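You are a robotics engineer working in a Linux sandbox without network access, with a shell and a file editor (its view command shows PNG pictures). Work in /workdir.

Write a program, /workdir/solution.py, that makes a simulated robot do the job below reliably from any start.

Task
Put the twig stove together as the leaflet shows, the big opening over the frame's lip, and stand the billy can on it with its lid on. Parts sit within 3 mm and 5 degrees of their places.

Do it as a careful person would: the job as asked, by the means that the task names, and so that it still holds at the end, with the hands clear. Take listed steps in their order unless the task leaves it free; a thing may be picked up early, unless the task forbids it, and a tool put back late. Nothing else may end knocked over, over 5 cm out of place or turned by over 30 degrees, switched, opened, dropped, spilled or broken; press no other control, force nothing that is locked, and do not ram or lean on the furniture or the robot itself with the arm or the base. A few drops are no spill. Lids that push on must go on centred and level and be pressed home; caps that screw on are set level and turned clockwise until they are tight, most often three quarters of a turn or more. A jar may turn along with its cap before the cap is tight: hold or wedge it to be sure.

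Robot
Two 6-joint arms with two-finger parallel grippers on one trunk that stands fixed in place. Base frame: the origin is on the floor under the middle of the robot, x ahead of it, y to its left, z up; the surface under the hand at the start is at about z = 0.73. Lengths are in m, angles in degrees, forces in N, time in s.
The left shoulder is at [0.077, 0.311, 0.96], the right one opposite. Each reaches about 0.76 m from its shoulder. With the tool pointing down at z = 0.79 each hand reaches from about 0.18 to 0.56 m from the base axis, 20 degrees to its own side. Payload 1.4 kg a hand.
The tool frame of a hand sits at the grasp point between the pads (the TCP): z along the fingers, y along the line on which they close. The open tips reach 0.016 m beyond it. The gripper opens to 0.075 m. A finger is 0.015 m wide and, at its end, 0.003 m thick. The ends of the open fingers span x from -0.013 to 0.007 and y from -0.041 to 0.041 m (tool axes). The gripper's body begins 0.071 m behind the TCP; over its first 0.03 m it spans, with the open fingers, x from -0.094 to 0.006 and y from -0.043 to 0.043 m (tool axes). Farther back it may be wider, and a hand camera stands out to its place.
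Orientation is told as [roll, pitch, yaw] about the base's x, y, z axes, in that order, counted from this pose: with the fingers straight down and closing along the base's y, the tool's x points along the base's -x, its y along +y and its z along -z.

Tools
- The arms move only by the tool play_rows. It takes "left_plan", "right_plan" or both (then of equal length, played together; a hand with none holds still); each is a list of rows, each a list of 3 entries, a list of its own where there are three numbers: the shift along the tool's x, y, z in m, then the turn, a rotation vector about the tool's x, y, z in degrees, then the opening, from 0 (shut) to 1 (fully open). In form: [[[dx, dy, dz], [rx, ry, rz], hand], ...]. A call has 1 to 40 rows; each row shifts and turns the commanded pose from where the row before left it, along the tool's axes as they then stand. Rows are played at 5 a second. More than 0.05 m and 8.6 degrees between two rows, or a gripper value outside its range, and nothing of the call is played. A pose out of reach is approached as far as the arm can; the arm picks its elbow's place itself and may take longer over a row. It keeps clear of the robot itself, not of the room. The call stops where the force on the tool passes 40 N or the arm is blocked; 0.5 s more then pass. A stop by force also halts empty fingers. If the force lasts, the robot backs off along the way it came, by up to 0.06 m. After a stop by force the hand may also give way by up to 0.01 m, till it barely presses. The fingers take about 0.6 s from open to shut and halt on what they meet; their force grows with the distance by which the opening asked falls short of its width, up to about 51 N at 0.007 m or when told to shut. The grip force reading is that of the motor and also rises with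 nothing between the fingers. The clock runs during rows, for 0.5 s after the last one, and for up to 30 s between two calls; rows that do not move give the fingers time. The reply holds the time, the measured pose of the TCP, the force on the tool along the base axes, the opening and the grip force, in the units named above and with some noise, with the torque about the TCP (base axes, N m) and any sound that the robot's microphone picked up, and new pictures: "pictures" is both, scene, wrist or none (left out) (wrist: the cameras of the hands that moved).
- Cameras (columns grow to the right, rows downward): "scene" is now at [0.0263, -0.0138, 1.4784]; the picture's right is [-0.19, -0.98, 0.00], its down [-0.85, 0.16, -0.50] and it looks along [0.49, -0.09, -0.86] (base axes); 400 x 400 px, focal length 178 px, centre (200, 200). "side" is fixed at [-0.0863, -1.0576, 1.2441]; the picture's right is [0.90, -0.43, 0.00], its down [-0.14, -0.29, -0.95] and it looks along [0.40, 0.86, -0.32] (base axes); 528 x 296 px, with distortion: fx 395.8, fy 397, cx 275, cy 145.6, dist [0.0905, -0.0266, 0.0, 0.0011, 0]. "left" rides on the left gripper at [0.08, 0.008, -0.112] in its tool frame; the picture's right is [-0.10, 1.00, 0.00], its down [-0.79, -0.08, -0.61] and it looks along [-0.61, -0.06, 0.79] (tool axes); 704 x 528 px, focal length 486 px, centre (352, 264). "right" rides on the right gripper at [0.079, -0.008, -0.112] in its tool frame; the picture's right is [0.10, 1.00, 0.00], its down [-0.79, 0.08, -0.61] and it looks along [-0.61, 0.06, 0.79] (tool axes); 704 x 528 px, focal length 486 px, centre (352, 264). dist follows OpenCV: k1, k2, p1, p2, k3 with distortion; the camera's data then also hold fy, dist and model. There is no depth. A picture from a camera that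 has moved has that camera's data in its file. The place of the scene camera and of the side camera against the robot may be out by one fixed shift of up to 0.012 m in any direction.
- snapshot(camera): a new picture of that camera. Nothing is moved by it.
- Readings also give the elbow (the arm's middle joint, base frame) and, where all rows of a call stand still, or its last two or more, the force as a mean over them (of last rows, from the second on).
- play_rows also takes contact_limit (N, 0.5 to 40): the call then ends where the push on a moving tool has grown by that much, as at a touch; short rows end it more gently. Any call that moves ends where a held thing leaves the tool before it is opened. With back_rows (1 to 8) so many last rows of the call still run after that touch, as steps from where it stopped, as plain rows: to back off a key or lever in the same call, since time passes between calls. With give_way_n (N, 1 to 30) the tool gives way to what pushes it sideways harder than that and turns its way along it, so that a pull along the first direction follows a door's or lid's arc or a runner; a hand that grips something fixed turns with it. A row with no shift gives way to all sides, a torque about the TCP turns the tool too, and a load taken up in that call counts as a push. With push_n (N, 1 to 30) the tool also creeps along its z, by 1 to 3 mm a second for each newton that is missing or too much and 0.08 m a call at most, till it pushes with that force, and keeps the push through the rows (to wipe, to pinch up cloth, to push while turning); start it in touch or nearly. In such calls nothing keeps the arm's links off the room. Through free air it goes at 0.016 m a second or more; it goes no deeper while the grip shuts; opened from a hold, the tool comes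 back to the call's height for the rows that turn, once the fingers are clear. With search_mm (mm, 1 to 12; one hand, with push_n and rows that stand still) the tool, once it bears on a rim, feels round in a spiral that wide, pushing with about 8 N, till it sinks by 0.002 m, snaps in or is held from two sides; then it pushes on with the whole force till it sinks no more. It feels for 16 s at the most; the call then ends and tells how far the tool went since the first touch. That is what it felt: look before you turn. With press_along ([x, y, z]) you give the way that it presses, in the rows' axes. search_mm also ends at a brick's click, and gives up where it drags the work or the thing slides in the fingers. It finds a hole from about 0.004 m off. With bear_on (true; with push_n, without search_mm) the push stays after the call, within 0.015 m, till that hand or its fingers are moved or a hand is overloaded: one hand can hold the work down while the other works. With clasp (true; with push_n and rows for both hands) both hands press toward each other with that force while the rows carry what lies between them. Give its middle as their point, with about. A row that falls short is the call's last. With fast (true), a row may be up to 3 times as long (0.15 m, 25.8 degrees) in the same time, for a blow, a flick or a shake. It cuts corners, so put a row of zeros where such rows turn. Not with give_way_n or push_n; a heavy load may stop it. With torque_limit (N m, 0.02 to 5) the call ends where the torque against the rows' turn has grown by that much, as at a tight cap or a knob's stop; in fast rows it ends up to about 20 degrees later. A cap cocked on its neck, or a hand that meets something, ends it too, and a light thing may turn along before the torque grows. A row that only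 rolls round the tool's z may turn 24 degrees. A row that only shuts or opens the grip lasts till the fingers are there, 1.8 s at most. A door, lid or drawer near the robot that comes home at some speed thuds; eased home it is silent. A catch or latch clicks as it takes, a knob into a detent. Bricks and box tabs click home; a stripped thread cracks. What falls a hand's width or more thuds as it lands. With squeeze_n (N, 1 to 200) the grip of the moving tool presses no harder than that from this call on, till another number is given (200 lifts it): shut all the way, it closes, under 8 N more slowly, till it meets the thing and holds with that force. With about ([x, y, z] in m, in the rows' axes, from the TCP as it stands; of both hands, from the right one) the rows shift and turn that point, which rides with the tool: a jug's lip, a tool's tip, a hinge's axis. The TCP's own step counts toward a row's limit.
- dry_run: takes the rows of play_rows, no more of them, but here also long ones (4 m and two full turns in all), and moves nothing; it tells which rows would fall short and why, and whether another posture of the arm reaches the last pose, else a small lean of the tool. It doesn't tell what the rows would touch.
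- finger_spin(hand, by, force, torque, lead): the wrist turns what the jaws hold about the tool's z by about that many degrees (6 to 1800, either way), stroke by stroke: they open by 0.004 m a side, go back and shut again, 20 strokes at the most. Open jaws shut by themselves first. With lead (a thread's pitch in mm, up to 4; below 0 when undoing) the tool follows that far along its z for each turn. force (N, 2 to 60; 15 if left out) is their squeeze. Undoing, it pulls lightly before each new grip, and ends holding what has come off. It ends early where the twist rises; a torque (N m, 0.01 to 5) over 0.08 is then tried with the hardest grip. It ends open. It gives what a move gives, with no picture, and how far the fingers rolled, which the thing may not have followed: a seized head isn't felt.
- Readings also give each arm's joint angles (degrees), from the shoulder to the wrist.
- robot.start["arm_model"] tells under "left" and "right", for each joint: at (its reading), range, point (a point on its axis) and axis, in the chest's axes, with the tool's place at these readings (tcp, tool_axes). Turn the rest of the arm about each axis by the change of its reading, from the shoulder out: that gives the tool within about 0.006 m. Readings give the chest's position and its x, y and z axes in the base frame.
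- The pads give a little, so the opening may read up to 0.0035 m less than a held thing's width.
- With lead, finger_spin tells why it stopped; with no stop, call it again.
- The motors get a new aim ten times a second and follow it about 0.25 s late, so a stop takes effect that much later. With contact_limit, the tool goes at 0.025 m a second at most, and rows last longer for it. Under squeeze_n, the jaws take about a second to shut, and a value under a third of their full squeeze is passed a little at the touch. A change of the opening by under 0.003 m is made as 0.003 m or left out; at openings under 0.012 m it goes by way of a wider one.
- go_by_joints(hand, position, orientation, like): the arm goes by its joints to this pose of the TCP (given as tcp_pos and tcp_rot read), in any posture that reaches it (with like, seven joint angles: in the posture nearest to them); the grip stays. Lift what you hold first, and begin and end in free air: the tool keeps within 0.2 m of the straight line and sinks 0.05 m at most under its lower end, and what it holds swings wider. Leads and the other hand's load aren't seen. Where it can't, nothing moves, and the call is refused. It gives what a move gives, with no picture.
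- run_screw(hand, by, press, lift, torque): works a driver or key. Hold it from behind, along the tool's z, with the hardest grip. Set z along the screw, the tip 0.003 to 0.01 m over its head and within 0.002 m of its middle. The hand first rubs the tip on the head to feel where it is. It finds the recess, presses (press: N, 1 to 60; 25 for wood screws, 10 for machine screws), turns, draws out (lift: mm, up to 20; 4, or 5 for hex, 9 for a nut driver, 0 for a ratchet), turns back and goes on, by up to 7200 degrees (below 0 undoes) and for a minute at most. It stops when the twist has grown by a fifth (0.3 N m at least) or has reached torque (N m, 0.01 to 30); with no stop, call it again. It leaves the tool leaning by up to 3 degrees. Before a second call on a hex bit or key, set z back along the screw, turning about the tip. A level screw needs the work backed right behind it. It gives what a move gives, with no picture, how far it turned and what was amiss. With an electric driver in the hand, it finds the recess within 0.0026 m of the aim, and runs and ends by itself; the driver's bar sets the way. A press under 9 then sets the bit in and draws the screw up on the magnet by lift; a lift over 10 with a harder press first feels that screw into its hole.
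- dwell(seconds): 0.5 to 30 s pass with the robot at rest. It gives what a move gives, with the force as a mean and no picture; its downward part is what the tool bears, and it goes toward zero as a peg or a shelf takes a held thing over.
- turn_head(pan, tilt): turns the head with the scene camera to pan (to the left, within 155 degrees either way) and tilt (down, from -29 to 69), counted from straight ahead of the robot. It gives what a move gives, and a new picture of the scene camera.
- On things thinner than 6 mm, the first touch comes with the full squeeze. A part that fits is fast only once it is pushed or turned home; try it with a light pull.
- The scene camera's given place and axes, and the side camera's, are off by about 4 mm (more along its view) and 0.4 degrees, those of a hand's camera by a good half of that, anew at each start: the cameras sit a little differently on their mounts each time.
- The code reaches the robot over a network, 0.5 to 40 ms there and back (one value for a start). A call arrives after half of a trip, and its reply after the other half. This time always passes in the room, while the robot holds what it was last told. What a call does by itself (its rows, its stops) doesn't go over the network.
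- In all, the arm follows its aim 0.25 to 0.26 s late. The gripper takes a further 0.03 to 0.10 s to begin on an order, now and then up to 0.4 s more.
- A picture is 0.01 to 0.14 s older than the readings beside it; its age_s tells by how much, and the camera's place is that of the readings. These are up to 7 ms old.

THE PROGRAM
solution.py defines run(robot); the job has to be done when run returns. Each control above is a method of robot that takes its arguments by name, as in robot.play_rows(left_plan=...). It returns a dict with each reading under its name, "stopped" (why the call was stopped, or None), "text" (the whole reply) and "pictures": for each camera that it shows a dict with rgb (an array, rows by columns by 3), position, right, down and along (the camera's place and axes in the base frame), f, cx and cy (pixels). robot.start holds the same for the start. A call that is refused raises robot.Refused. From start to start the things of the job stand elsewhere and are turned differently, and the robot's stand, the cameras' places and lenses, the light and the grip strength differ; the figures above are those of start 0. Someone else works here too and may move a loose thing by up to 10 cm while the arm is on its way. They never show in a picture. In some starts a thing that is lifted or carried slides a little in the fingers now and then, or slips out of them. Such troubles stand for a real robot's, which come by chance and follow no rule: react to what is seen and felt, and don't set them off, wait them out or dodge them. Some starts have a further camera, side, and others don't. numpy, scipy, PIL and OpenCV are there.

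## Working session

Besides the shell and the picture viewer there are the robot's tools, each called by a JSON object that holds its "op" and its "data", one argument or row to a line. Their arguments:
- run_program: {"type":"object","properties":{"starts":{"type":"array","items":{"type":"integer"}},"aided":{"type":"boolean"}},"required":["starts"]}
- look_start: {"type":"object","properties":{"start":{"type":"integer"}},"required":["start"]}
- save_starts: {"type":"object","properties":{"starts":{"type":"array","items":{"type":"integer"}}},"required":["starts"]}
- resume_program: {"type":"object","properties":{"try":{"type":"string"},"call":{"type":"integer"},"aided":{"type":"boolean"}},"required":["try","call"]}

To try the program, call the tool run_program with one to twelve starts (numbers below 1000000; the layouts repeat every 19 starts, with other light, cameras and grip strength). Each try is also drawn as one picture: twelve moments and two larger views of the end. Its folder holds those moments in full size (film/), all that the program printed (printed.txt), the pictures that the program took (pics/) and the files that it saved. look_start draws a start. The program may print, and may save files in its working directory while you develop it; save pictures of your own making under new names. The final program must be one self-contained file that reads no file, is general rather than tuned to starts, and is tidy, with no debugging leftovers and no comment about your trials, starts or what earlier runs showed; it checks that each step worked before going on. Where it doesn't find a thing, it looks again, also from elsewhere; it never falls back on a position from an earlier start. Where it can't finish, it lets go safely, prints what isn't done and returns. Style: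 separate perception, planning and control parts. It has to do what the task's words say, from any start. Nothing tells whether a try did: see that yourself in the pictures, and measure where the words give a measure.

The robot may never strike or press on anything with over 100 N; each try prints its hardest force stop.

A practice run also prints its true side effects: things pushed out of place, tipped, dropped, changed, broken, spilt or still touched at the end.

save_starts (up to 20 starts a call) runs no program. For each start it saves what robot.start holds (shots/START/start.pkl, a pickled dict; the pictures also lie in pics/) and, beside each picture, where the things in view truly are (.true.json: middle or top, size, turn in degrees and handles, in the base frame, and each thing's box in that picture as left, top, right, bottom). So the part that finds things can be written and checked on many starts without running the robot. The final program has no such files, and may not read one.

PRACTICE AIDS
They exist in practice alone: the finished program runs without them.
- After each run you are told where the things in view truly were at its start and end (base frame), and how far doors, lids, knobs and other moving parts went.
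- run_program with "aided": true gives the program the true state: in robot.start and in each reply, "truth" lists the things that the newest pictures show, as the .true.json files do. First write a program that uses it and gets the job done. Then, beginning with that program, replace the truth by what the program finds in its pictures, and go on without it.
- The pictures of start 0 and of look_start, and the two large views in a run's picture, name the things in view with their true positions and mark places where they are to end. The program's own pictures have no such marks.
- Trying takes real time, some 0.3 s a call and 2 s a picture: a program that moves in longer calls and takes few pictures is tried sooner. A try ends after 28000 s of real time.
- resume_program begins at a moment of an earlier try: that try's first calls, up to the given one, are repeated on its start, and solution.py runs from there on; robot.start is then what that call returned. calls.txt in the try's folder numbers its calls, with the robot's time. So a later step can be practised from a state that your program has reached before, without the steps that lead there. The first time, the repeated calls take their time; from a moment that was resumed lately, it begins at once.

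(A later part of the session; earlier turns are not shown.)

```bash
cd /workdir; cat src/07*
```

```text
# ======================================================================================================
# Planning: clearance and routes
# ======================================================================================================

ROUTE_MARGIN = 22 * MM
FAR_ENOUGH = 50 * MM
KIT_HEIGHT = 0.11
NEIGHBOUR_GAP = 0.165
MAP_CELL, MAP_CORNER, MAP_SIZE = 2 * MM, np.array([0.1, -0.6]), np.array([400, 600])
PARKED = {side: backward(side, shift(0.27, y, 1.0) @ TOOL_DOWN)[0] for side, y in ((LEFT, 0.42), (RIGHT, -0.42))}


class Patch:
    """The kit's own part of the bench. Beside and behind it stand other people's things and the leaflet."""

    def __init__(self, footprints, bare_to=0.0):
        points, middles = np.vstack(footprints), [(f[:, 1].min() + f[:, 1].max()) / 2 for f in footprints]
        sides, cells = ConvexHull(points).equations, MAP_CORNER + MAP_CELL * np.indices(MAP_SIZE).transpose(1, 2, 0)
        self.rim = 22 * MM - (cells @ sides[:, :2].T + sides[:, 2]).max(-1)
        left, right = max(max(middles) + NEIGHBOUR_GAP, bare_to) / MM, (min(middles) - NEIGHBOUR_GAP) / MM
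        bench, back, wide = BENCH_Z / MM, points[:, 0].max() / MM + 15, (-2000, 2000)
        self.surroundings = room = Shape()
        room.bulk(wide, wide, (0, bench))
        room.bulk((200, 2000), (left, 2000), (0, bench + 30))
        room.bulk((470, 2000), (left, 2000), (0, bench + 195))
        room.bulk((200, 2000), (right, -2000), (0, bench + 195))
        for height in range(0, 400, 50):
            room.bulk((back + 0.35 * height, 2000), wide, (0, bench + height + 50))
        room.bulk((-2000, 140), wide, (0, 900))                                        # the robot's stand
        room.bulk((-2000, 70), (-90, 90), (0, 2000))                                   # and its neck

    def room(self, solids, points):
        """How far points are, seen from above, from solids and from the patch's rim; below 0 beyond them."""
        def cells(places):
            return np.clip((places[..., :2] - MAP_CORNER) / MAP_CELL + 0.5, 0, MAP_SIZE - 1).astype(np.int32)

        free = np.ones(MAP_SIZE, np.uint8)
        for shape, place in solids:
            cv2.fillConvexPoly(free, cv2.convexHull(cells(apply(place, shape.points))[:, ::-1].copy()), 0)
        outside, inside = (cv2.distanceTransform(part, cv2.DIST_L2, 5) for part in (free, 1 - free))
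        return np.minimum((outside - inside) * MAP_CELL, self.rim)[tuple(np.moveaxis(cells(points), -1, 0))]


def distance_to(solids, points):
    """Distance of points from solids, which are (shape, pose), as far as it matters."""
    result = np.full(points.shape[:-1], 2.2 * FAR_ENOUGH)
    for shape, place in solids:
        local = apply(inverse(place), points.reshape(-1, 3)).reshape(points.shape)
        near = np.maximum(shape.points.min(0) - local, local - shape.points.max(0)).max(-1) < result
        result[near] = np.minimum(result[near], shape.distance(local[near]))
    return result


def solids_of(scene, but=()):
    return [(thing.shape, place) for thing, place in scene.items() if thing not in but]


class Space:
    """The room that one arm has among solids, at one opening of its fingers and with one load.

    The hand is meant to work near the close solids, so its distance from those counts fourfold.
    """

    def __init__(self, patch, arm, solids, opening, close=(), load=(), other_arm=None, floor=BENCH_Z):
        self.patch, self.arm, self.solids, self.opening = patch, arm, solids, opening
        self.close, self.load, self.other_arm, self.floor = close, load, other_arm, floor

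    def clearance(self, joints):
        centres, radii = arm_balls(self.arm.side, joints, self.opening, self.load)
        distance = np.minimum(distance_to(self.solids, centres), self.patch.surroundings.distance(centres))
        distance = np.minimum(distance, centres[..., 2] - self.floor)
        if self.other_arm:
            between = cdist(centres.reshape(-1, 3), self.other_arm[0]) - self.other_arm[1] - 15 * MM
            distance = np.minimum(distance, between.min(1).reshape(distance.shape))
        distance = np.minimum(distance - radii, 4 * (distance_to(self.close, centres) - radii))
        return np.minimum(distance.min(-1), FAR_ENOUGH)


def joint_line(side, a, b, step):
    """Postures from a (left out) to b, the hand moving by about step between them."""
    ends = forward(side, np.array([a, b])).tool[:, :3, 3]
    count = int(np.ceil((np.linalg.norm(ends[1] - ends[0]) + 0.2 * abs(b - a).max()) / step))
    return np.linspace(a, b, max(count, 1) + 1)[1:]


def plan_route(space, goal, random):
    """Corner postures of a short clear way to goal, or None: a lazily checked random roadmap."""
    arm, ends = space.arm, np.array([space.arm.joints, goal])
    tools, end_clearance = forward(arm.side, ends).tool, space.clearance(ends)

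    def clear(joints):
        away = cdist(forward(arm.side, joints).tool[:, :3, 3], tools[:, :3, 3])
        return space.clearance(joints) > np.minimum((end_clearance - 2 * MM + 0.15 * away).min(1), ROUTE_MARGIN)

    if clear(joint_line(arm.side, *ends, 8 * MM)).all():
        return [goal]
    rises = [raised(tool, height) for tool in tools for height in (0.02, 0.05, 0.09, 0.13, 0.18)]
    scattered = tools[np.arange(200) % 2] @ twist(random.normal(size=(200, 6)) * np.repeat([0, 10 * DEG], 3))
    scattered[:, :3, 3] += random.normal(size=(200, 3)) * (0.05, 0.07, 0.05) + (-0.03, 0, 0.07)
    joints, slack = arm.solve(np.vstack([rises, scattered]))
    nodes = np.vstack([joints[slack > 2], PARKED[arm.side]])
    nodes = np.vstack([ends, nodes[clear(nodes)]])
    tips = forward(arm.side, nodes).tool[:, :3, 3]
    cost, checked = cdist(tips, tips) + 0.15 * cdist(nodes, nodes) + 0.02, set()
    for _ in range(1000):
        towards_goal, way = dijkstra(cost, indices=1, return_predecessors=True)[1], [0]
        if towards_goal[0] < 0:
            break
        while way[-1] != 1:
            way.append(towards_goal[way[-1]])
        for a, b in zip(way, way[1:]):
            if (a, b) not in checked and not clear(joint_line(arm.side, nodes[a], nodes[b], 8 * MM)).all():
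                cost[a, b] = cost[b, a] = 0
                break
            checked.add((a, b))
        else:
            return nodes[way[1:]]
    return None


# ======================================================================================================
# Planning: grips, and which arm takes which part to which seat
# ======================================================================================================

Grips = namedtuple('Grips', 'tools tilts width opening rise')
Step = namedtuple('Step', 'parts base seats fitting')
Fitting = namedtuple('Fitting', 'depth push leeway play')
Move = namedtuple('Move', 'merit arm part grip seat')

HOVER = 12 * MM
AMPLE, PLENTY, GOOD, USABLE = 16, 12, 7, 1.5         # merits: a move's least slack, or clearance in mm


def grips(anchors, width, opening, rise, tilts=(-8, 0, 10, 20, 28, 36, 43, 50, 56)):
    """Tool poses in a thing's axes that pinch it across y at each anchor, from either end, at each tilt."""
    cases = list(itertools.product(anchors, (0, 180), tilts))
    tools = [anchor @ turn('z', flip) @ turn('y', -tilt) @ TOOL_DOWN @ shift(z=-PAD_MIDDLE)
             for anchor, flip, tilt in cases]
    return Grips(np.array(tools), np.array([abs(tilt) for *_, tilt in cases]),
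                 width * MM, opening * MM / FULL_OPENING, rise * MM)


PLATE_GRIPS = grips([shift(x * MM, 0, 87 * MM) for x in (-20, 0, 20)], width=2, opening=24, rise=34)
GRIPS = {
    FEED_PLATE: PLATE_GRIPS,
    VENT_PLATE: PLATE_GRIPS,
    GRATE: grips([shift(z=32 * MM) @ turn('z', 90)], width=6, opening=28, rise=30),
    BAR: grips([shift(z=22 * MM)], width=2, opening=22, rise=26),
    CAN: grips([turn('z', a) @ shift(0, 42.5 * MM, 57 * MM) for a in range(0, 360, 20)], width=5, opening=28, rise=34),
    LID: grips([shift(z=24 * MM) @ turn('z', a) for a in range(0, 180, 20)], width=19, opening=44, rise=30),
    FRAME: grips([turn('z', a) @ shift(52 * MM, 52 * MM, 58 * MM) @ turn('z', b)
                  for a in range(0, 360, 90) for b in (0, 90)], width=13, opening=40, rise=66),
}


def equal_turns(shape, any_turn=False):
    """The turns about its own axis in which a part may take its seat."""
    every = 20 if any_turn or not shape.symmetry else 360 // shape.symmetry
    return np.array([turn('z', angle) for angle in range(0, 360, every)])


def lift_out(part, scene):
    """How far a part has to rise to be clear of what it stands in or on."""
    heights = np.arange(26, 130, 4) * MM
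    points = apply(scene[part], part.shape.skeleton) + heights[:, None, None] * (0, 0, 1)
    below = [(part.parent.shape, scene[part.parent])] if part.parent in scene else []
    return heights[np.argmax(distance_to(below, points).min(1) > HOVER)]


def merits(arm, tools, heights, space=None):
    """The merit of each tool pose with the vertical way over it: reach, and clearance if a space is given."""
    joints, slack = arm.solve(tools[..., None, :, :] + [shift(z=height) - np.eye(4) for height in heights])
    merit = np.minimum(slack.min(-1), AMPLE)
    within = merit > 0
    if space and within.any():
        merit[within] = np.minimum(merit[within], space.clearance(joints[within]).min(-1) / MM)
    return merit


class MovePlanner:
    """Rates the ways in which the arms can take parts to their seats in a scene, real or imagined."""

    def __init__(self, world, patch):
        self.world, self.patch = world, patch

    def workspace(self, arm, part, solids, place):
        """The room for a hand that handles a part, close to the solids that stand at a place."""
        close, others = [], []
        for shape, at in solids:
            (close if np.linalg.norm((at - place)[:2, 3]) < 80 * MM else others).append((shape, at))
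        return Space(self.patch, arm, others, GRIPS[part.shape].opening, close)

    def picks(self, arm, part, scene):
        """The grips in which an arm can take up a part, or the one in which it holds it, and their merits."""
        if part.parent is arm.tool:
            return inverse(part.local)[None], np.array([AMPLE])
        if part not in scene:
            return np.zeros((0, 4, 4)), np.zeros(0)
        options = GRIPS[part.shape]
        heights = np.linspace(0, max(options.rise, lift_out(part, scene)), 3)
        space = self.workspace(arm, part, solids_of(scene), scene[part.root])
        merit = merits(arm, scene[part] @ options.tools, heights, space)
        merit = np.minimum(merit, AMPLE - 0.002 * options.tilts ** 2)
        return options.tools[merit > 0], merit[merit > 0]

    def ease(self, part, scene):
        """The mean merit of the nine best grips on a part, since a seat may suit only some of them."""
        return np.sort(np.concatenate([self.picks(arm, part, scene)[1] for arm in self.world.arms]))[-9:].sum() / 9

    def moves(self, step, scene, any_turn=False):
        """The best way to share out a step's parts among its seats, as a list of moves."""
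        table = {}
        for part in step.parts:
            picks = {arm: self.picks(arm, part, scene) for arm in self.world.arms}
            for k in range(len(step.seats)):
                table[part, k] = max((self._move(arm, part, picks[arm], step, k, scene, any_turn) for arm in picks),
                                     key=lambda move: move.merit)
        choices = [[table[pair] for pair in zip(step.parts, order)]
                   for order in itertools.permutations(range(len(step.seats)))]
        return max(choices, key=lambda moves: min(m.merit for m in moves) + 0.1 * sum(m.merit for m in moves))

    def _move(self, arm, part, picks, step, k, scene, any_turn):
        (tools, picking), base = picks, scene[step.base]
        if not len(tools):
            return Move(-100, arm, part, None, step.seats[k])
        seats = step.seats[k] @ equal_turns(part.shape, any_turn and part.shape is CAN)
        placing = (base @ seats[:, None] @ tools).reshape(-1, 4, 4)
        heights = np.linspace(0, max(step.fitting.depth + HOVER, GRIPS[part.shape].rise), 4)
        reach = np.minimum(merits(arm, placing, heights), np.tile(picking, len(seats)))
        best = np.argsort(-reach)[:40]
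        beside = [(part.shape, base @ seat) for seat in step.seats[:k] + step.seats[k + 1:]]
        space = self.workspace(arm, part, solids_of(scene, [part]) + beside, base)
        merit = np.minimum(reach[best], merits(arm, placing[best], heights, space))
        turned, grip = divmod(best[merit.argmax()], len(tools))
        return Move(merit.max(), arm, part, tools[grip], seats[turned])

    def rehearse(self, steps, scene, enough=0.0):
        """The least merit of all moves of these steps; the count ends once it is under enough."""
        scene, least = dict(scene), AMPLE
        for step in steps:
            for move in self.moves(step, scene, any_turn=True):
                scene[move.part], least = scene[step.base] @ move.seat, min(least, move.merit)
            if least < enough:
                break
        return least

    def reach(self, step, scene, bases):
        """By reach alone, a step's merit for each of many places of its base."""
        table = np.full((len(step.parts), len(step.seats), len(bases)), -1.0)
        scene = {thing: scene[thing] for thing in scene if thing.root in [part.root for part in step.parts]}
        for arm in self.world.arms:
            picks = [self.picks(arm, part, scene) for part in step.parts]
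            tools = np.vstack([tools for tools, _ in picks])
            if not len(tools):
                continue
            tools, index = np.unique(tools, axis=0, return_inverse=True)
            shares = np.split(index.ravel(), np.cumsum([len(picking) for _, picking in picks]))
            for (k, seat), turned in itertools.product(enumerate(step.seats), equal_turns(step.parts[0].shape)):
                near = np.linalg.norm((bases @ seat)[:, :2, 3] - SHOULDER[arm.side][:2], axis=1) < 0.68
                placing = merits(arm, bases[near, None] @ (seat @ turned @ tools), [step.fitting.depth + HOVER])
                for row, share, (_, picking) in zip(table[:, k], shares, picks):
                    row[near] = np.maximum(row[near], np.minimum(placing[:, share], picking).max(1, initial=-1))
        return np.max([table[range(len(order)), order].min(0)
                       for order in itertools.permutations(range(len(step.seats)))], 0)


# ======================================================================================================
# Planning: shifting things on the bench, so that the arms reach them
# ======================================================================================================

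Stroke = namedtuple('Stroke', 'merit arm thing handle grip goal')

BENCH_MARGIN = 7 * MM
HOLDER_LEEWAY, HOLDER_TURN = 36 * MM, 18
WAY_COST, STROKE_COST = 20, 1.5                      # in merit: of each metre of sliding, and of each stroke


def spots(places):
    """Coordinates of places on the bench in which distances tell how far a thing's rim has to slide."""
    return np.concatenate([places[..., :2, 3], 0.07 * places[..., :2, 0]], -1)


def keeps_clear(room, way):
    """Whether there is room enough after so long a way; near its start (the first) it may be as tight as there."""
    return room > np.minimum(BENCH_MARGIN, room[0] - 3 * MM + 0.3 * way)


class BenchPlanner(MovePlanner):
    """Finds better places for things on the bench, and the strokes that take them there."""

    def imagined(self, thing, place, scene):
        """The scene with a thing, and all that it carries, at another place."""
        change = place @ inverse(scene[thing])
        return {**scene, **{member: change @ scene[member] for member in self.world.family(thing)}}

    def room_for(self, thing, places, scene):
        """Clearance of a thing at these places from the other things and from the patch's rim."""
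        group = self.world.family(thing)
        points = np.vstack([apply(at, shape.skeleton) for shape, at in self.world.members(group)] + [np.zeros(3)])
        points = points[np.unique(np.round(points[:, :2] / (5 * MM)), axis=0, return_index=True)[1]]
        return self.patch.room(solids_of(scene, group), apply(places, points)).min(-1)

    def places_around(self, thing, centre, reach, spacing, turns, scene):
        """Free places for a thing on a grid around centre."""
        offsets = np.arange(-(reach // spacing), reach // spacing + 1) * spacing
        x, y, yaw = (axis.ravel() for axis in np.meshgrid(offsets, offsets, turns))
        x, y, yaw = np.array([x + centre[0, 3], y + centre[1, 3], yaw + yaw_of(centre)])[:, np.hypot(x, y) <= reach]
        places = twist(np.column_stack([x, y, 0 * x + BENCH_Z, 0 * x, 0 * x, yaw * DEG]))
        return places[self.room_for(thing, places, scene) > BENCH_MARGIN]

    def stroke(self, thing, goal, scene):
        """The best way for a free hand to slide a thing straight to goal, or None."""
        group = self.world.family(thing)
        path = np.vstack([[scene[thing]], line(scene[thing], goal, 10)])
        way = np.linalg.norm(spots(path) - spots(path[0]), axis=1)
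        if not keeps_clear(self.room_for(thing, path, scene) + 2 * MM, way).all():
            return None
        handles = [member for member in group if member.shape in GRIPS
                   and (member is thing or thing.shape is REST or member.shape in (FEED_PLATE, VENT_PLATE))]
        found = []
        for arm, handle in itertools.product(self.world.arms, handles):
            tools, merit = self.picks(arm, handle, scene)
            if self.world.held(arm) or not len(tools):
                continue
            options, grip = GRIPS[handle.shape], inverse(scene[thing]) @ scene[handle] @ tools
            on_the_way = Space(self.patch, arm, solids_of(scene, group), options.opening)
            merit = np.minimum(merit, merits(arm, path[:, None] @ grip, [0], on_the_way).min(0))
            merit = np.minimum(merit, merits(arm, goal @ grip, [0, options.rise / 2, options.rise], on_the_way))
            found.append(Stroke(merit.max() - 3 * (handle is not thing), arm, thing, handle, tools[merit.argmax()], goal))
        return max((stroke for stroke in found if stroke.merit > USABLE), key=lambda s: s.merit, default=None)

    def better_place(self, thing, worth, scene, turns=(0,)):
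        """The stroke that does most for the worth of a scene by shifting a thing, or None. Holders stay near home."""
        if thing.shape in GRIPS:
            price, places = WAY_COST, self.places_around(thing, scene[thing], 0.2, 40 * MM, turns, scene)
        else:
            price, places = 3 * WAY_COST, self.places_around(thing, thing.home, HOLDER_LEEWAY, HOLDER_LEEWAY / 3.01,
                                                             np.linspace(-HOLDER_TURN, HOLDER_TURN, 5), scene)
        costs = STROKE_COST + price * np.linalg.norm(spots(places) - spots(scene[thing]), axis=1)
        now = worth(scene)
        best, chosen = now if now > USABLE else -np.inf, None
        for k in np.argsort(costs)[:300]:
            if PLENTY - costs[k] <= best:
                break
            value = min(worth(self.imagined(thing, places[k], scene)), PLENTY)
            stroke = self.stroke(thing, places[k], scene) if value > max(best + costs[k], USABLE) else None
            if stroke:
                best, chosen = value - costs[k], stroke
        return chosen

    def free_place(self, arm, part, scene):
        """The free place on the bench, nearest to its home, where an arm can put the part that it holds."""
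        places = self.places_around(part, part.home, 0.15, 15 * MM, np.arange(-180, 180, 30), scene)
        options = GRIPS[part.shape]
        space = Space(self.patch, arm, solids_of(scene), options.opening)
        merit = merits(arm, places @ inverse(part.local), [0, options.rise], space)
        if not (merit > 0).any():
            raise Failure(f'there is no room to put the {part.name} down')
        costs = 2 * WAY_COST * np.linalg.norm(spots(places) - spots(part.home), axis=1)
        return places[np.argmax(np.where(merit > 0, merit - costs, -np.inf))]


class SitePlanner:
    """Finds the frame a site at which the arms reach the seats of some steps, and a way to slide it there."""

    def __init__(self, planner, frame, steps, scene):
        self.planner, self.frame, self.steps = planner, frame, steps
        sites = planner.places_around(frame, scene[frame], 0.3, 14 * MM, np.arange(-180, 180, 12), {})
        self.places = np.vstack([[scene[frame]], sites])
        tree = KDTree(spots(self.places))
        self.links = tree.sparse_distance_matrix(tree, 21 * MM, output_type='coo_matrix').tocsr()
        self.apart = np.linalg.norm(tree.data - tree.data[0], axis=1)
        self.reach = np.full(len(self.places), float(AMPLE))
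        for step in steps:
            if step.base is frame and step.parts[0].shape is not CAN:
                usable = self.reach > USABLE
                self.reach[usable] = np.minimum(self.reach[usable], planner.reach(step, scene, self.places[usable]))

    def _ways(self, scene):
        """For each site the cost of the way there, and the site before it on that way."""
        free = keeps_clear(self.planner.room_for(self.frame, self.places, scene), self.apart)
        lengths, before = dijkstra(self.links.multiply(np.where(free, 1, 1000)), indices=0, limit=1,
                                   return_predecessors=True)
        return np.where(self.reach > USABLE, WAY_COST * lengths, np.inf), before

    def _strokes(self, site, before, scene):
        """The strokes, three at most, that take the frame along the way to a site; none if there are no such."""
        way, strokes = [], []
        while site > 0:
            way, site = way + [site], before[site]
        while way and len(strokes) < 3:
            tries = ((k, self.planner.stroke(self.frame, self.places[way[k]], scene)) for k in range(0, len(way), 2))
            left, stroke = next((pair for pair in tries if pair[1]), (0, None))
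            if not stroke:
                return []
            way, strokes = way[:left], strokes + [stroke]
            scene = self.planner.imagined(self.frame, stroke.goal, scene)
        return [] if way else strokes

    def promise(self, scene):
        """By reach alone, the merit of the best site that the things of a scene leave open, less part of its cost."""
        return (self.reach - self._ways(scene)[0] / 3).max()

    def best(self, scene):
        """The merit of the best site in a scene, and the first stroke towards it."""
        costs, before = self._ways(scene)
        score, merit, first = -100, -100, None
        for k in np.argsort(costs - self.reach)[:80]:
            if self.reach[k] - costs[k] < score + 0.5:
                break
            needed = max(USABLE, score + costs[k])
            exact = self.planner.rehearse(self.steps, self.planner.imagined(self.frame, self.places[k], scene), needed)
            strokes = self._strokes(k, before, scene) if exact > needed else []
            if strokes and exact - STROKE_COST * (len(strokes) - 1) > needed:
                score, merit, first = exact - costs[k] - STROKE_COST * (len(strokes) - 1), exact, strokes[0]
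        return merit, first

    def plan(self, scene, movable):
        """The same, but if no good site is open, the first stroke may take another thing out of the way."""
        merit, first = self.best(scene)
        for thing in movable:
            stroke = self.planner.better_place(thing, self.promise, scene) if merit < GOOD else None
            if stroke:
                cleared = self.best(self.planner.imagined(thing, stroke.goal, scene))[0]
                if cleared > max(merit + STROKE_COST, USABLE):
                    merit, first = cleared, stroke
        return merit, first


# ======================================================================================================
# Planning: where a hand camera should look from
# ======================================================================================================

View = namedtuple('View', 'worth arm joints')


def live_space(world, patch, arm, opening=None, other_postures=()):
    """The room that an arm has now. While a thing is lost, that is only what lies above the kit."""
    other = world.other(arm)
    floor = BENCH_Z + KIT_HEIGHT * any(thing.lost for thing in world.things)
    centres, radii = arm_balls(other.side, np.array([other.joints, *other_postures]), other.opening, world.load(other))
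    return Space(patch, arm, solids_of(world.scene()), arm.opening if opening is None else opening, load=world.load(arm),
                 other_arm=(centres.reshape(-1, 3), np.tile(radii, len(centres))), floor=floor)


class ViewPlanner:
    """Draws camera poses that an arm can take around a point, and rates what they would show."""

    def __init__(self, world, space, random):
        self.world, self.space, self.arm, self.random = world, space, space.arm, random

    def _poses(self, middle, distances, elevations, avoid):
        count = 5000
        azimuth, roll = self.random.uniform(-np.pi, np.pi, (2, count))
        angles = np.column_stack([azimuth, np.pi / 2 + self.random.uniform(*elevations, count) * DEG, roll])
        cameras = np.tile(np.eye(4), (count, 1, 1))
        cameras[:, :3, :3] = Rotation.from_euler('ZYZ', angles).as_matrix()
        cameras[:, :3, 3] = middle - cameras[:, :3, 2] * self.random.uniform(*distances, (count, 1))
        cameras = cameras @ turn('x', -9)
        joints, slack = self.arm.solve(cameras @ inverse(self.arm.camera.local))
        keep = slack > 8
        for place in avoid:
            keep &= np.linalg.norm(cameras[:, :3, 3] - place, axis=1) > 0.08
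        cameras, joints = cameras[keep][:400], joints[keep][:400]
        keep = self.space.clearance(joints) > 30 * MM if len(joints) else []
        return list(zip(cameras[keep], joints[keep]))[:50]

    def _ranked(self, poses, worth):
        views = [View(worth(camera) - 0.02 * abs(joints - self.arm.joints).max(), self.arm, joints)
                 for camera, joints in poses]
        return sorted(views, key=lambda view: -view.worth)

    def whole(self, thing, avoid):
        """Views, best first, that show all of a thing; on the bench, however it is turned."""
        group, halo = self.world.family(thing), Shape()
        points = np.vstack([apply(at, shape.skeleton) for shape, at in self.world.members(group)])
        radius, height = np.hypot(*points[:, :2].T).max(), points[:, 2].max()
        halo.circle((0, 0, 0), radius / MM)
        halo.circle((0, 0, height / MM), 0.7 * radius / MM)
        middle = apply(thing.pose, np.array([0, 0, height / 3]))

        def worth(camera):
            if thing.on_bench:
                share = len(self.world.shown(self.arm, camera, group, [(halo, np.eye(4))]).points) / len(halo.points)
            else:
                share = 3 * len(self.world.shown(self.arm, camera, group).points) / len(thing.shape.points)
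            edge_on = thing.shape.edge_on((inverse(thing.pose) @ camera)[:3, 3])
            return share - edge_on - np.linalg.norm(camera[:3, 3] - middle)

        return self._ranked(self._poses(middle, (0.17 + radius, 0.27 + radius), (32, 75), avoid), worth)

    def fitting(self, part, base):
        """Views, best first, that tell where a part is against its base."""
        lever = np.diag([1, 1, 0.3, 0.05 ** 2, 0.05 ** 2, 0.05 ** 2 * bool(part.shape.symmetry)])

        def doubt(camera, thing):
            slopes = self.world.shown(self.arm, camera, [thing]).slopes
            usable = len(slopes) > 2 * FEWEST_POINTS and not thing.shape.edge_on((inverse(thing.pose) @ camera)[:3, 3])
            information = edge_information(slopes, np.full(len(slopes), 0.15 * usable))[0]
            return np.linalg.inv(information + np.linalg.inv(spread(4, 4)))

        def worth(camera):
            return -np.sqrt(np.trace((doubt(camera, part) + doubt(camera, base)) @ lever)) / MM

        middle = part.pose[:3, 3] * (1, 1, 0) + (0, 0, (3 * part.pose[2, 3] + base.pose[2, 3]) / 4)
        return self._ranked(self._poses(middle, (0.22, 0.36), (15, 60), ()), worth)
```

```bash
cd /workdir; cat src/08*
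```

```text
# ======================================================================================================
# Control
# ======================================================================================================

BRISK, STEADY, GENTLE = 36 * MM, 22 * MM, 7 * MM         # way per row
FRICTION = np.array([0.12, 0.68, 0.45, 0.42, 0.18, 0.12]) * DEG      # by which a turning joint trails its command
TRIM_GAINS = np.array([0.8, 0.8, 0.45, 0.45, 0.8, 0.8])              # lower for the joints that stick and slip
SLIGHT_TURN, SCATTER, MOST_BIAS = 0.15 * DEG, 1.5 * DEG, 4 * DEG
THINNEST = 0.6 * MM                                      # of what the fingers may hold
ROWS_PER_CALL = 40
MISS_WEIGHTS = np.array([1, 1, 0.4, 0.03, 0.03, 0.05])
HEADROOM = 20 * MM


def reading(reply, side):
    rotation = Rotation.from_euler('xyz', reply[side + '_tcp_rot'], degrees=True).as_matrix()
    return pose(rotation, reply[side + '_tcp_pos']) @ TOOL_DOWN


def miss(actual, wanted):
    """How far something is off its pose, with most weight on where it is sideways."""
    turned = motion_between(wanted, actual)[3:]
    return np.linalg.norm(np.r_[actual[:3, 3] - wanted[:3, 3], wanted[:3, :3] @ turned] * MISS_WEIGHTS)


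def directions(start, path):
    """The way, from -1 to 1, in which each joint is turning at each posture of a path."""
    ways, behind = [], start
    for posture in path:
        behind = np.clip(behind, posture - SLIGHT_TURN, posture + SLIGHT_TURN)
        ways.append((posture - behind) / SLIGHT_TURN)
    return np.array(ways)


class Drive:
    """Moves one arm. Its soft joints come to rest short of their command, so it aims that much beyond."""

    def __init__(self, robot, world, arm):
        self.robot, self.world, self.arm = robot, world, arm
        self.command = forward(arm.side, arm.read).tool
        self.aim, self.bias = arm.joints, np.zeros(6)    # the last posture asked for, and each joint's steady lag
        self.width = FULL_OPENING

    @property
    def dropped(self):
        """The part that the hand should hold, if its fingers have shut on nothing."""
        return self.world.held(self.arm) if self.width < THINNEST else None

    def _play(self, rows):
        side = self.arm.side
        for first in range(0, len(rows), ROWS_PER_CALL):
            plan = [[row[:3].tolist(), (row[3:] / DEG).tolist(), float(self.arm.opening)]
                    for row in rows[first:first + ROWS_PER_CALL]]
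            try:
                reply = self.robot.play_rows(**{side + '_plan': plan})
            except self.robot.Refused as refusal:
                self.command = forward(side, self.arm.read).tool
                raise Failure(f'a move of the {side} arm was refused ({refusal})') from refusal
            for arm in self.world.arms:
                self.world.take_reading(arm, reading(reply, arm.side))
            self.width = reply[side + '_grip_width']
            if reply['stopped']:
                self.command = reading(reply, side)
                raise Failure(f'the {side} arm was stopped ({reply["stopped"]})')
            if self.dropped:
                raise Failure(f'the {self.dropped.name} has slipped out')

    def _trim(self, wanted):
        """Learns from how far the joints are off a posture. Too large a bias is moved into the command."""
        side, short = self.arm.side, wanted - self.arm.joints
        self.bias = self.bias + short - (1 - TRIM_GAINS) * np.clip(short, -SCATTER, SCATTER)
        if abs(self.bias).max() > MOST_BIAS:
            self.command, self.bias = forward(side, backward(side, self.command)[0] - self.bias).tool, np.zeros(6)

    def follow(self, path, pace, touching=False):
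        """Goes through these postures (true joint angles) and comes to rest."""
        arm, rows, path = self.arm, [], np.array(path)
        commands = path - arm.error_at(path) + self.bias + FRICTION * directions(arm.joints, path)
        for target in forward(arm.side, np.clip(commands, JOINT_LOW, JOINT_HIGH)).tool:
            motion = motion_between(self.command, target)
            count = int(max(np.linalg.norm(motion[:3]) / (1.3 * pace), np.linalg.norm(motion[3:]) / (8 * DEG))) + 1
            for place in line(self.command, target, count):
                rows.append(motion_between(self.command, place))
                self.command = place
        self.aim = path[-1]
        self._play(rows + [np.zeros(6)])
        if not touching:
            self._trim(self.aim)

    def travel(self, corners):
        """Goes along a route, with a short rest at each corner so as not to cut it."""
        path, last, pace = [], self.arm.joints, STEADY if self.world.held(self.arm) else BRISK
        for corner in corners:
            path += [*joint_line(self.arm.side, last, corner, pace), corner]
            last = corner
        self.follow(path, pace)

    def _postures(self, places, body):
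        joints, slack = self.arm.solve(places @ inverse(body.pose) @ self.arm.tool.pose)
        if slack[-1] < -3:
            raise Failure(f'the {self.arm.side} arm does not reach that far')
        return joints

    def glide(self, goal, body, touching=False):
        """Takes the tool, or a body that goes with it, straight to goal."""
        places = line(body.pose, goal, int(gap(body.pose, goal) / GENTLE) + 1)
        self.follow(self._postures(places, body), GENTLE, touching)

    def rise(self, height):
        self.glide(raised(self.arm.tool.pose, height), self.arm.tool)

    def relax(self):
        """Stops pushing, if something holds the arm off its aim."""
        if gap(forward(self.arm.side, self.aim).tool, self.arm.pose) > 4 * MM:
            self.follow([self.arm.joints], GENTLE, touching=True)

    def retreat(self, height):
        """Takes the tool up by height: straight, or as much back along its fingers as the reach demands."""
        tool = self.arm.tool.pose
        back = tool @ shift(z=height / min(tool[2, 2], -0.5))
        goals = line(raised(tool, height), back, 3)
        goals = np.vstack([[raised(tool, height)], goals])
        self.glide(goals[np.argmax(np.minimum(self.arm.solve(goals)[1], 1))], self.arm.tool)

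    def settle(self, goal, body, tolerance, tries=6):
        """Brings a body that goes with the tool to goal, going by the readings; tells how far off it stays."""
        for attempt in range(tries):
            before = miss(body.pose, goal)
            if before < tolerance:
                break
            self.glide(goal, body)
            if attempt and miss(body.pose, goal) > max(0.9 * before, 5 * MM):
                break
        return miss(body.pose, goal)

    def sink(self, seat, body, low, stride, push):
        """Lowers a body over a seat till it is low, or lags by push behind its aim; tells its height.

        It may touch things on the way, so it is trimmed only sideways.
        """
        aim = height = body.pose[2, 3] - seat[2, 3]
        for _ in range(20):
            if height < low or height - aim > push:
                break
            aim -= min(stride, height - low + 1.3 * MM)
            self.glide(raised(seat, aim), body, touching=True)
            height = body.pose[2, 3] - seat[2, 3]
            self._trim(self._postures(raised(seat, height)[None], body)[0])
        return height

    def drag(self, goal, body):
        """Slides a body over the bench to goal, aiming beyond it by as much as it stays behind."""
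        aim = goal
        for _ in range(3):
            self.glide(aim, body, touching=True)
            behind = motion_between(body.pose, goal) * (1, 1, 0, 0, 0, 1)
            if not 2.5 * MM < gap(twist(behind), np.eye(4)) < 30 * MM:
                break
            aim = aim @ twist(0.8 * behind)

    def set_fingers(self, opening):
        self.arm.opening = opening
        self._play([np.zeros(6)] * 4)

    def picture(self):
        return self.robot.snapshot(camera=self.arm.side)['pictures'][self.arm.side]


class Pilot:
    """Takes the arms about the bench, clear of the things and of each other."""

    def __init__(self, robot, world, random):
        self.world, self.random, self.patch = world, random, None
        self.drives = {arm: Drive(robot, world, arm) for arm in world.arms}

    def space(self, arm, opening=None, other_postures=()):
        return live_space(self.world, self.patch, arm, opening, other_postures)

    def withdraw(self, arm):
        """Lifts a hand till neither it nor its load is in or against anything, straight up if it reaches."""
        space, tool = self.space(arm), arm.tool.pose
        space.other_arm = None
        if space.clearance(arm.joints[None])[0] >= 4 * MM:
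            return
        for back in (0, 0.5, 1):
            way = (1 - back) * np.array([0, 0, 1]) - back * tool[:3, 2]
            goals = np.array([shift(*way * length) @ tool for length in np.arange(5, 140, 5) * MM])
            joints, slack = arm.solve(goals)
            way_out = (space.clearance(joints) > 8 * MM) & (slack > -3)
            if way_out.any():
                return self.drives[arm].glide(goals[way_out.argmax()], arm.tool)
        raise Failure(f'the {arm.side} hand cannot get clear')

    def make_way(self, arm, postures):
        """Parks the other arm if it is near any of these postures of an arm."""
        space = self.space(arm)
        space.solids = []
        beside_other = space.clearance(postures)
        space.other_arm = None
        if (beside_other < np.minimum(space.clearance(postures), 40 * MM)).any():
            self.park(self.world.other(arm))

    def try_route(self, arm, goal, opening):
        """Takes an arm to a posture if there is a clear route past the other one; tells if so."""
        self.withdraw(arm)
        route = plan_route(self.space(arm, max(arm.opening, opening)), goal, self.random)
        if route is not None:
            arm.opening = opening
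            self.drives[arm].travel(route)
        return route is not None

    def park(self, arm):
        if abs(arm.joints - PARKED[arm.side]).max() > 6 * DEG and not self.try_route(arm, PARKED[arm.side], arm.opening):
            raise Failure(f'there is no clear way back for the {arm.side} arm')

    def travel(self, arm, goal, opening):
        """Takes an arm to a posture by a clear route; the other one makes way if it has to."""
        self.make_way(arm, goal[None])
        if not self.try_route(arm, goal, opening):
            self.park(self.world.other(arm))
            if not self.try_route(arm, goal, opening):
                raise Failure(f'there is no clear way for the {arm.side} arm')

    def hover(self, arm, tool, height, opening):
        """Takes the tool to a height over a pose, or a little more, and tells the postures of the way down."""
        heights = (height + HEADROOM, height + HEADROOM / 2, height, height / 2, 0)
        joints, slack = arm.solve(np.array([raised(tool, height) for height in heights]))
        self.make_way(arm, joints)
        self.travel(arm, joints[0 if slack[0] > 3 else 1 if slack[1] > 3 else 2], opening)
        return joints[2:]
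```

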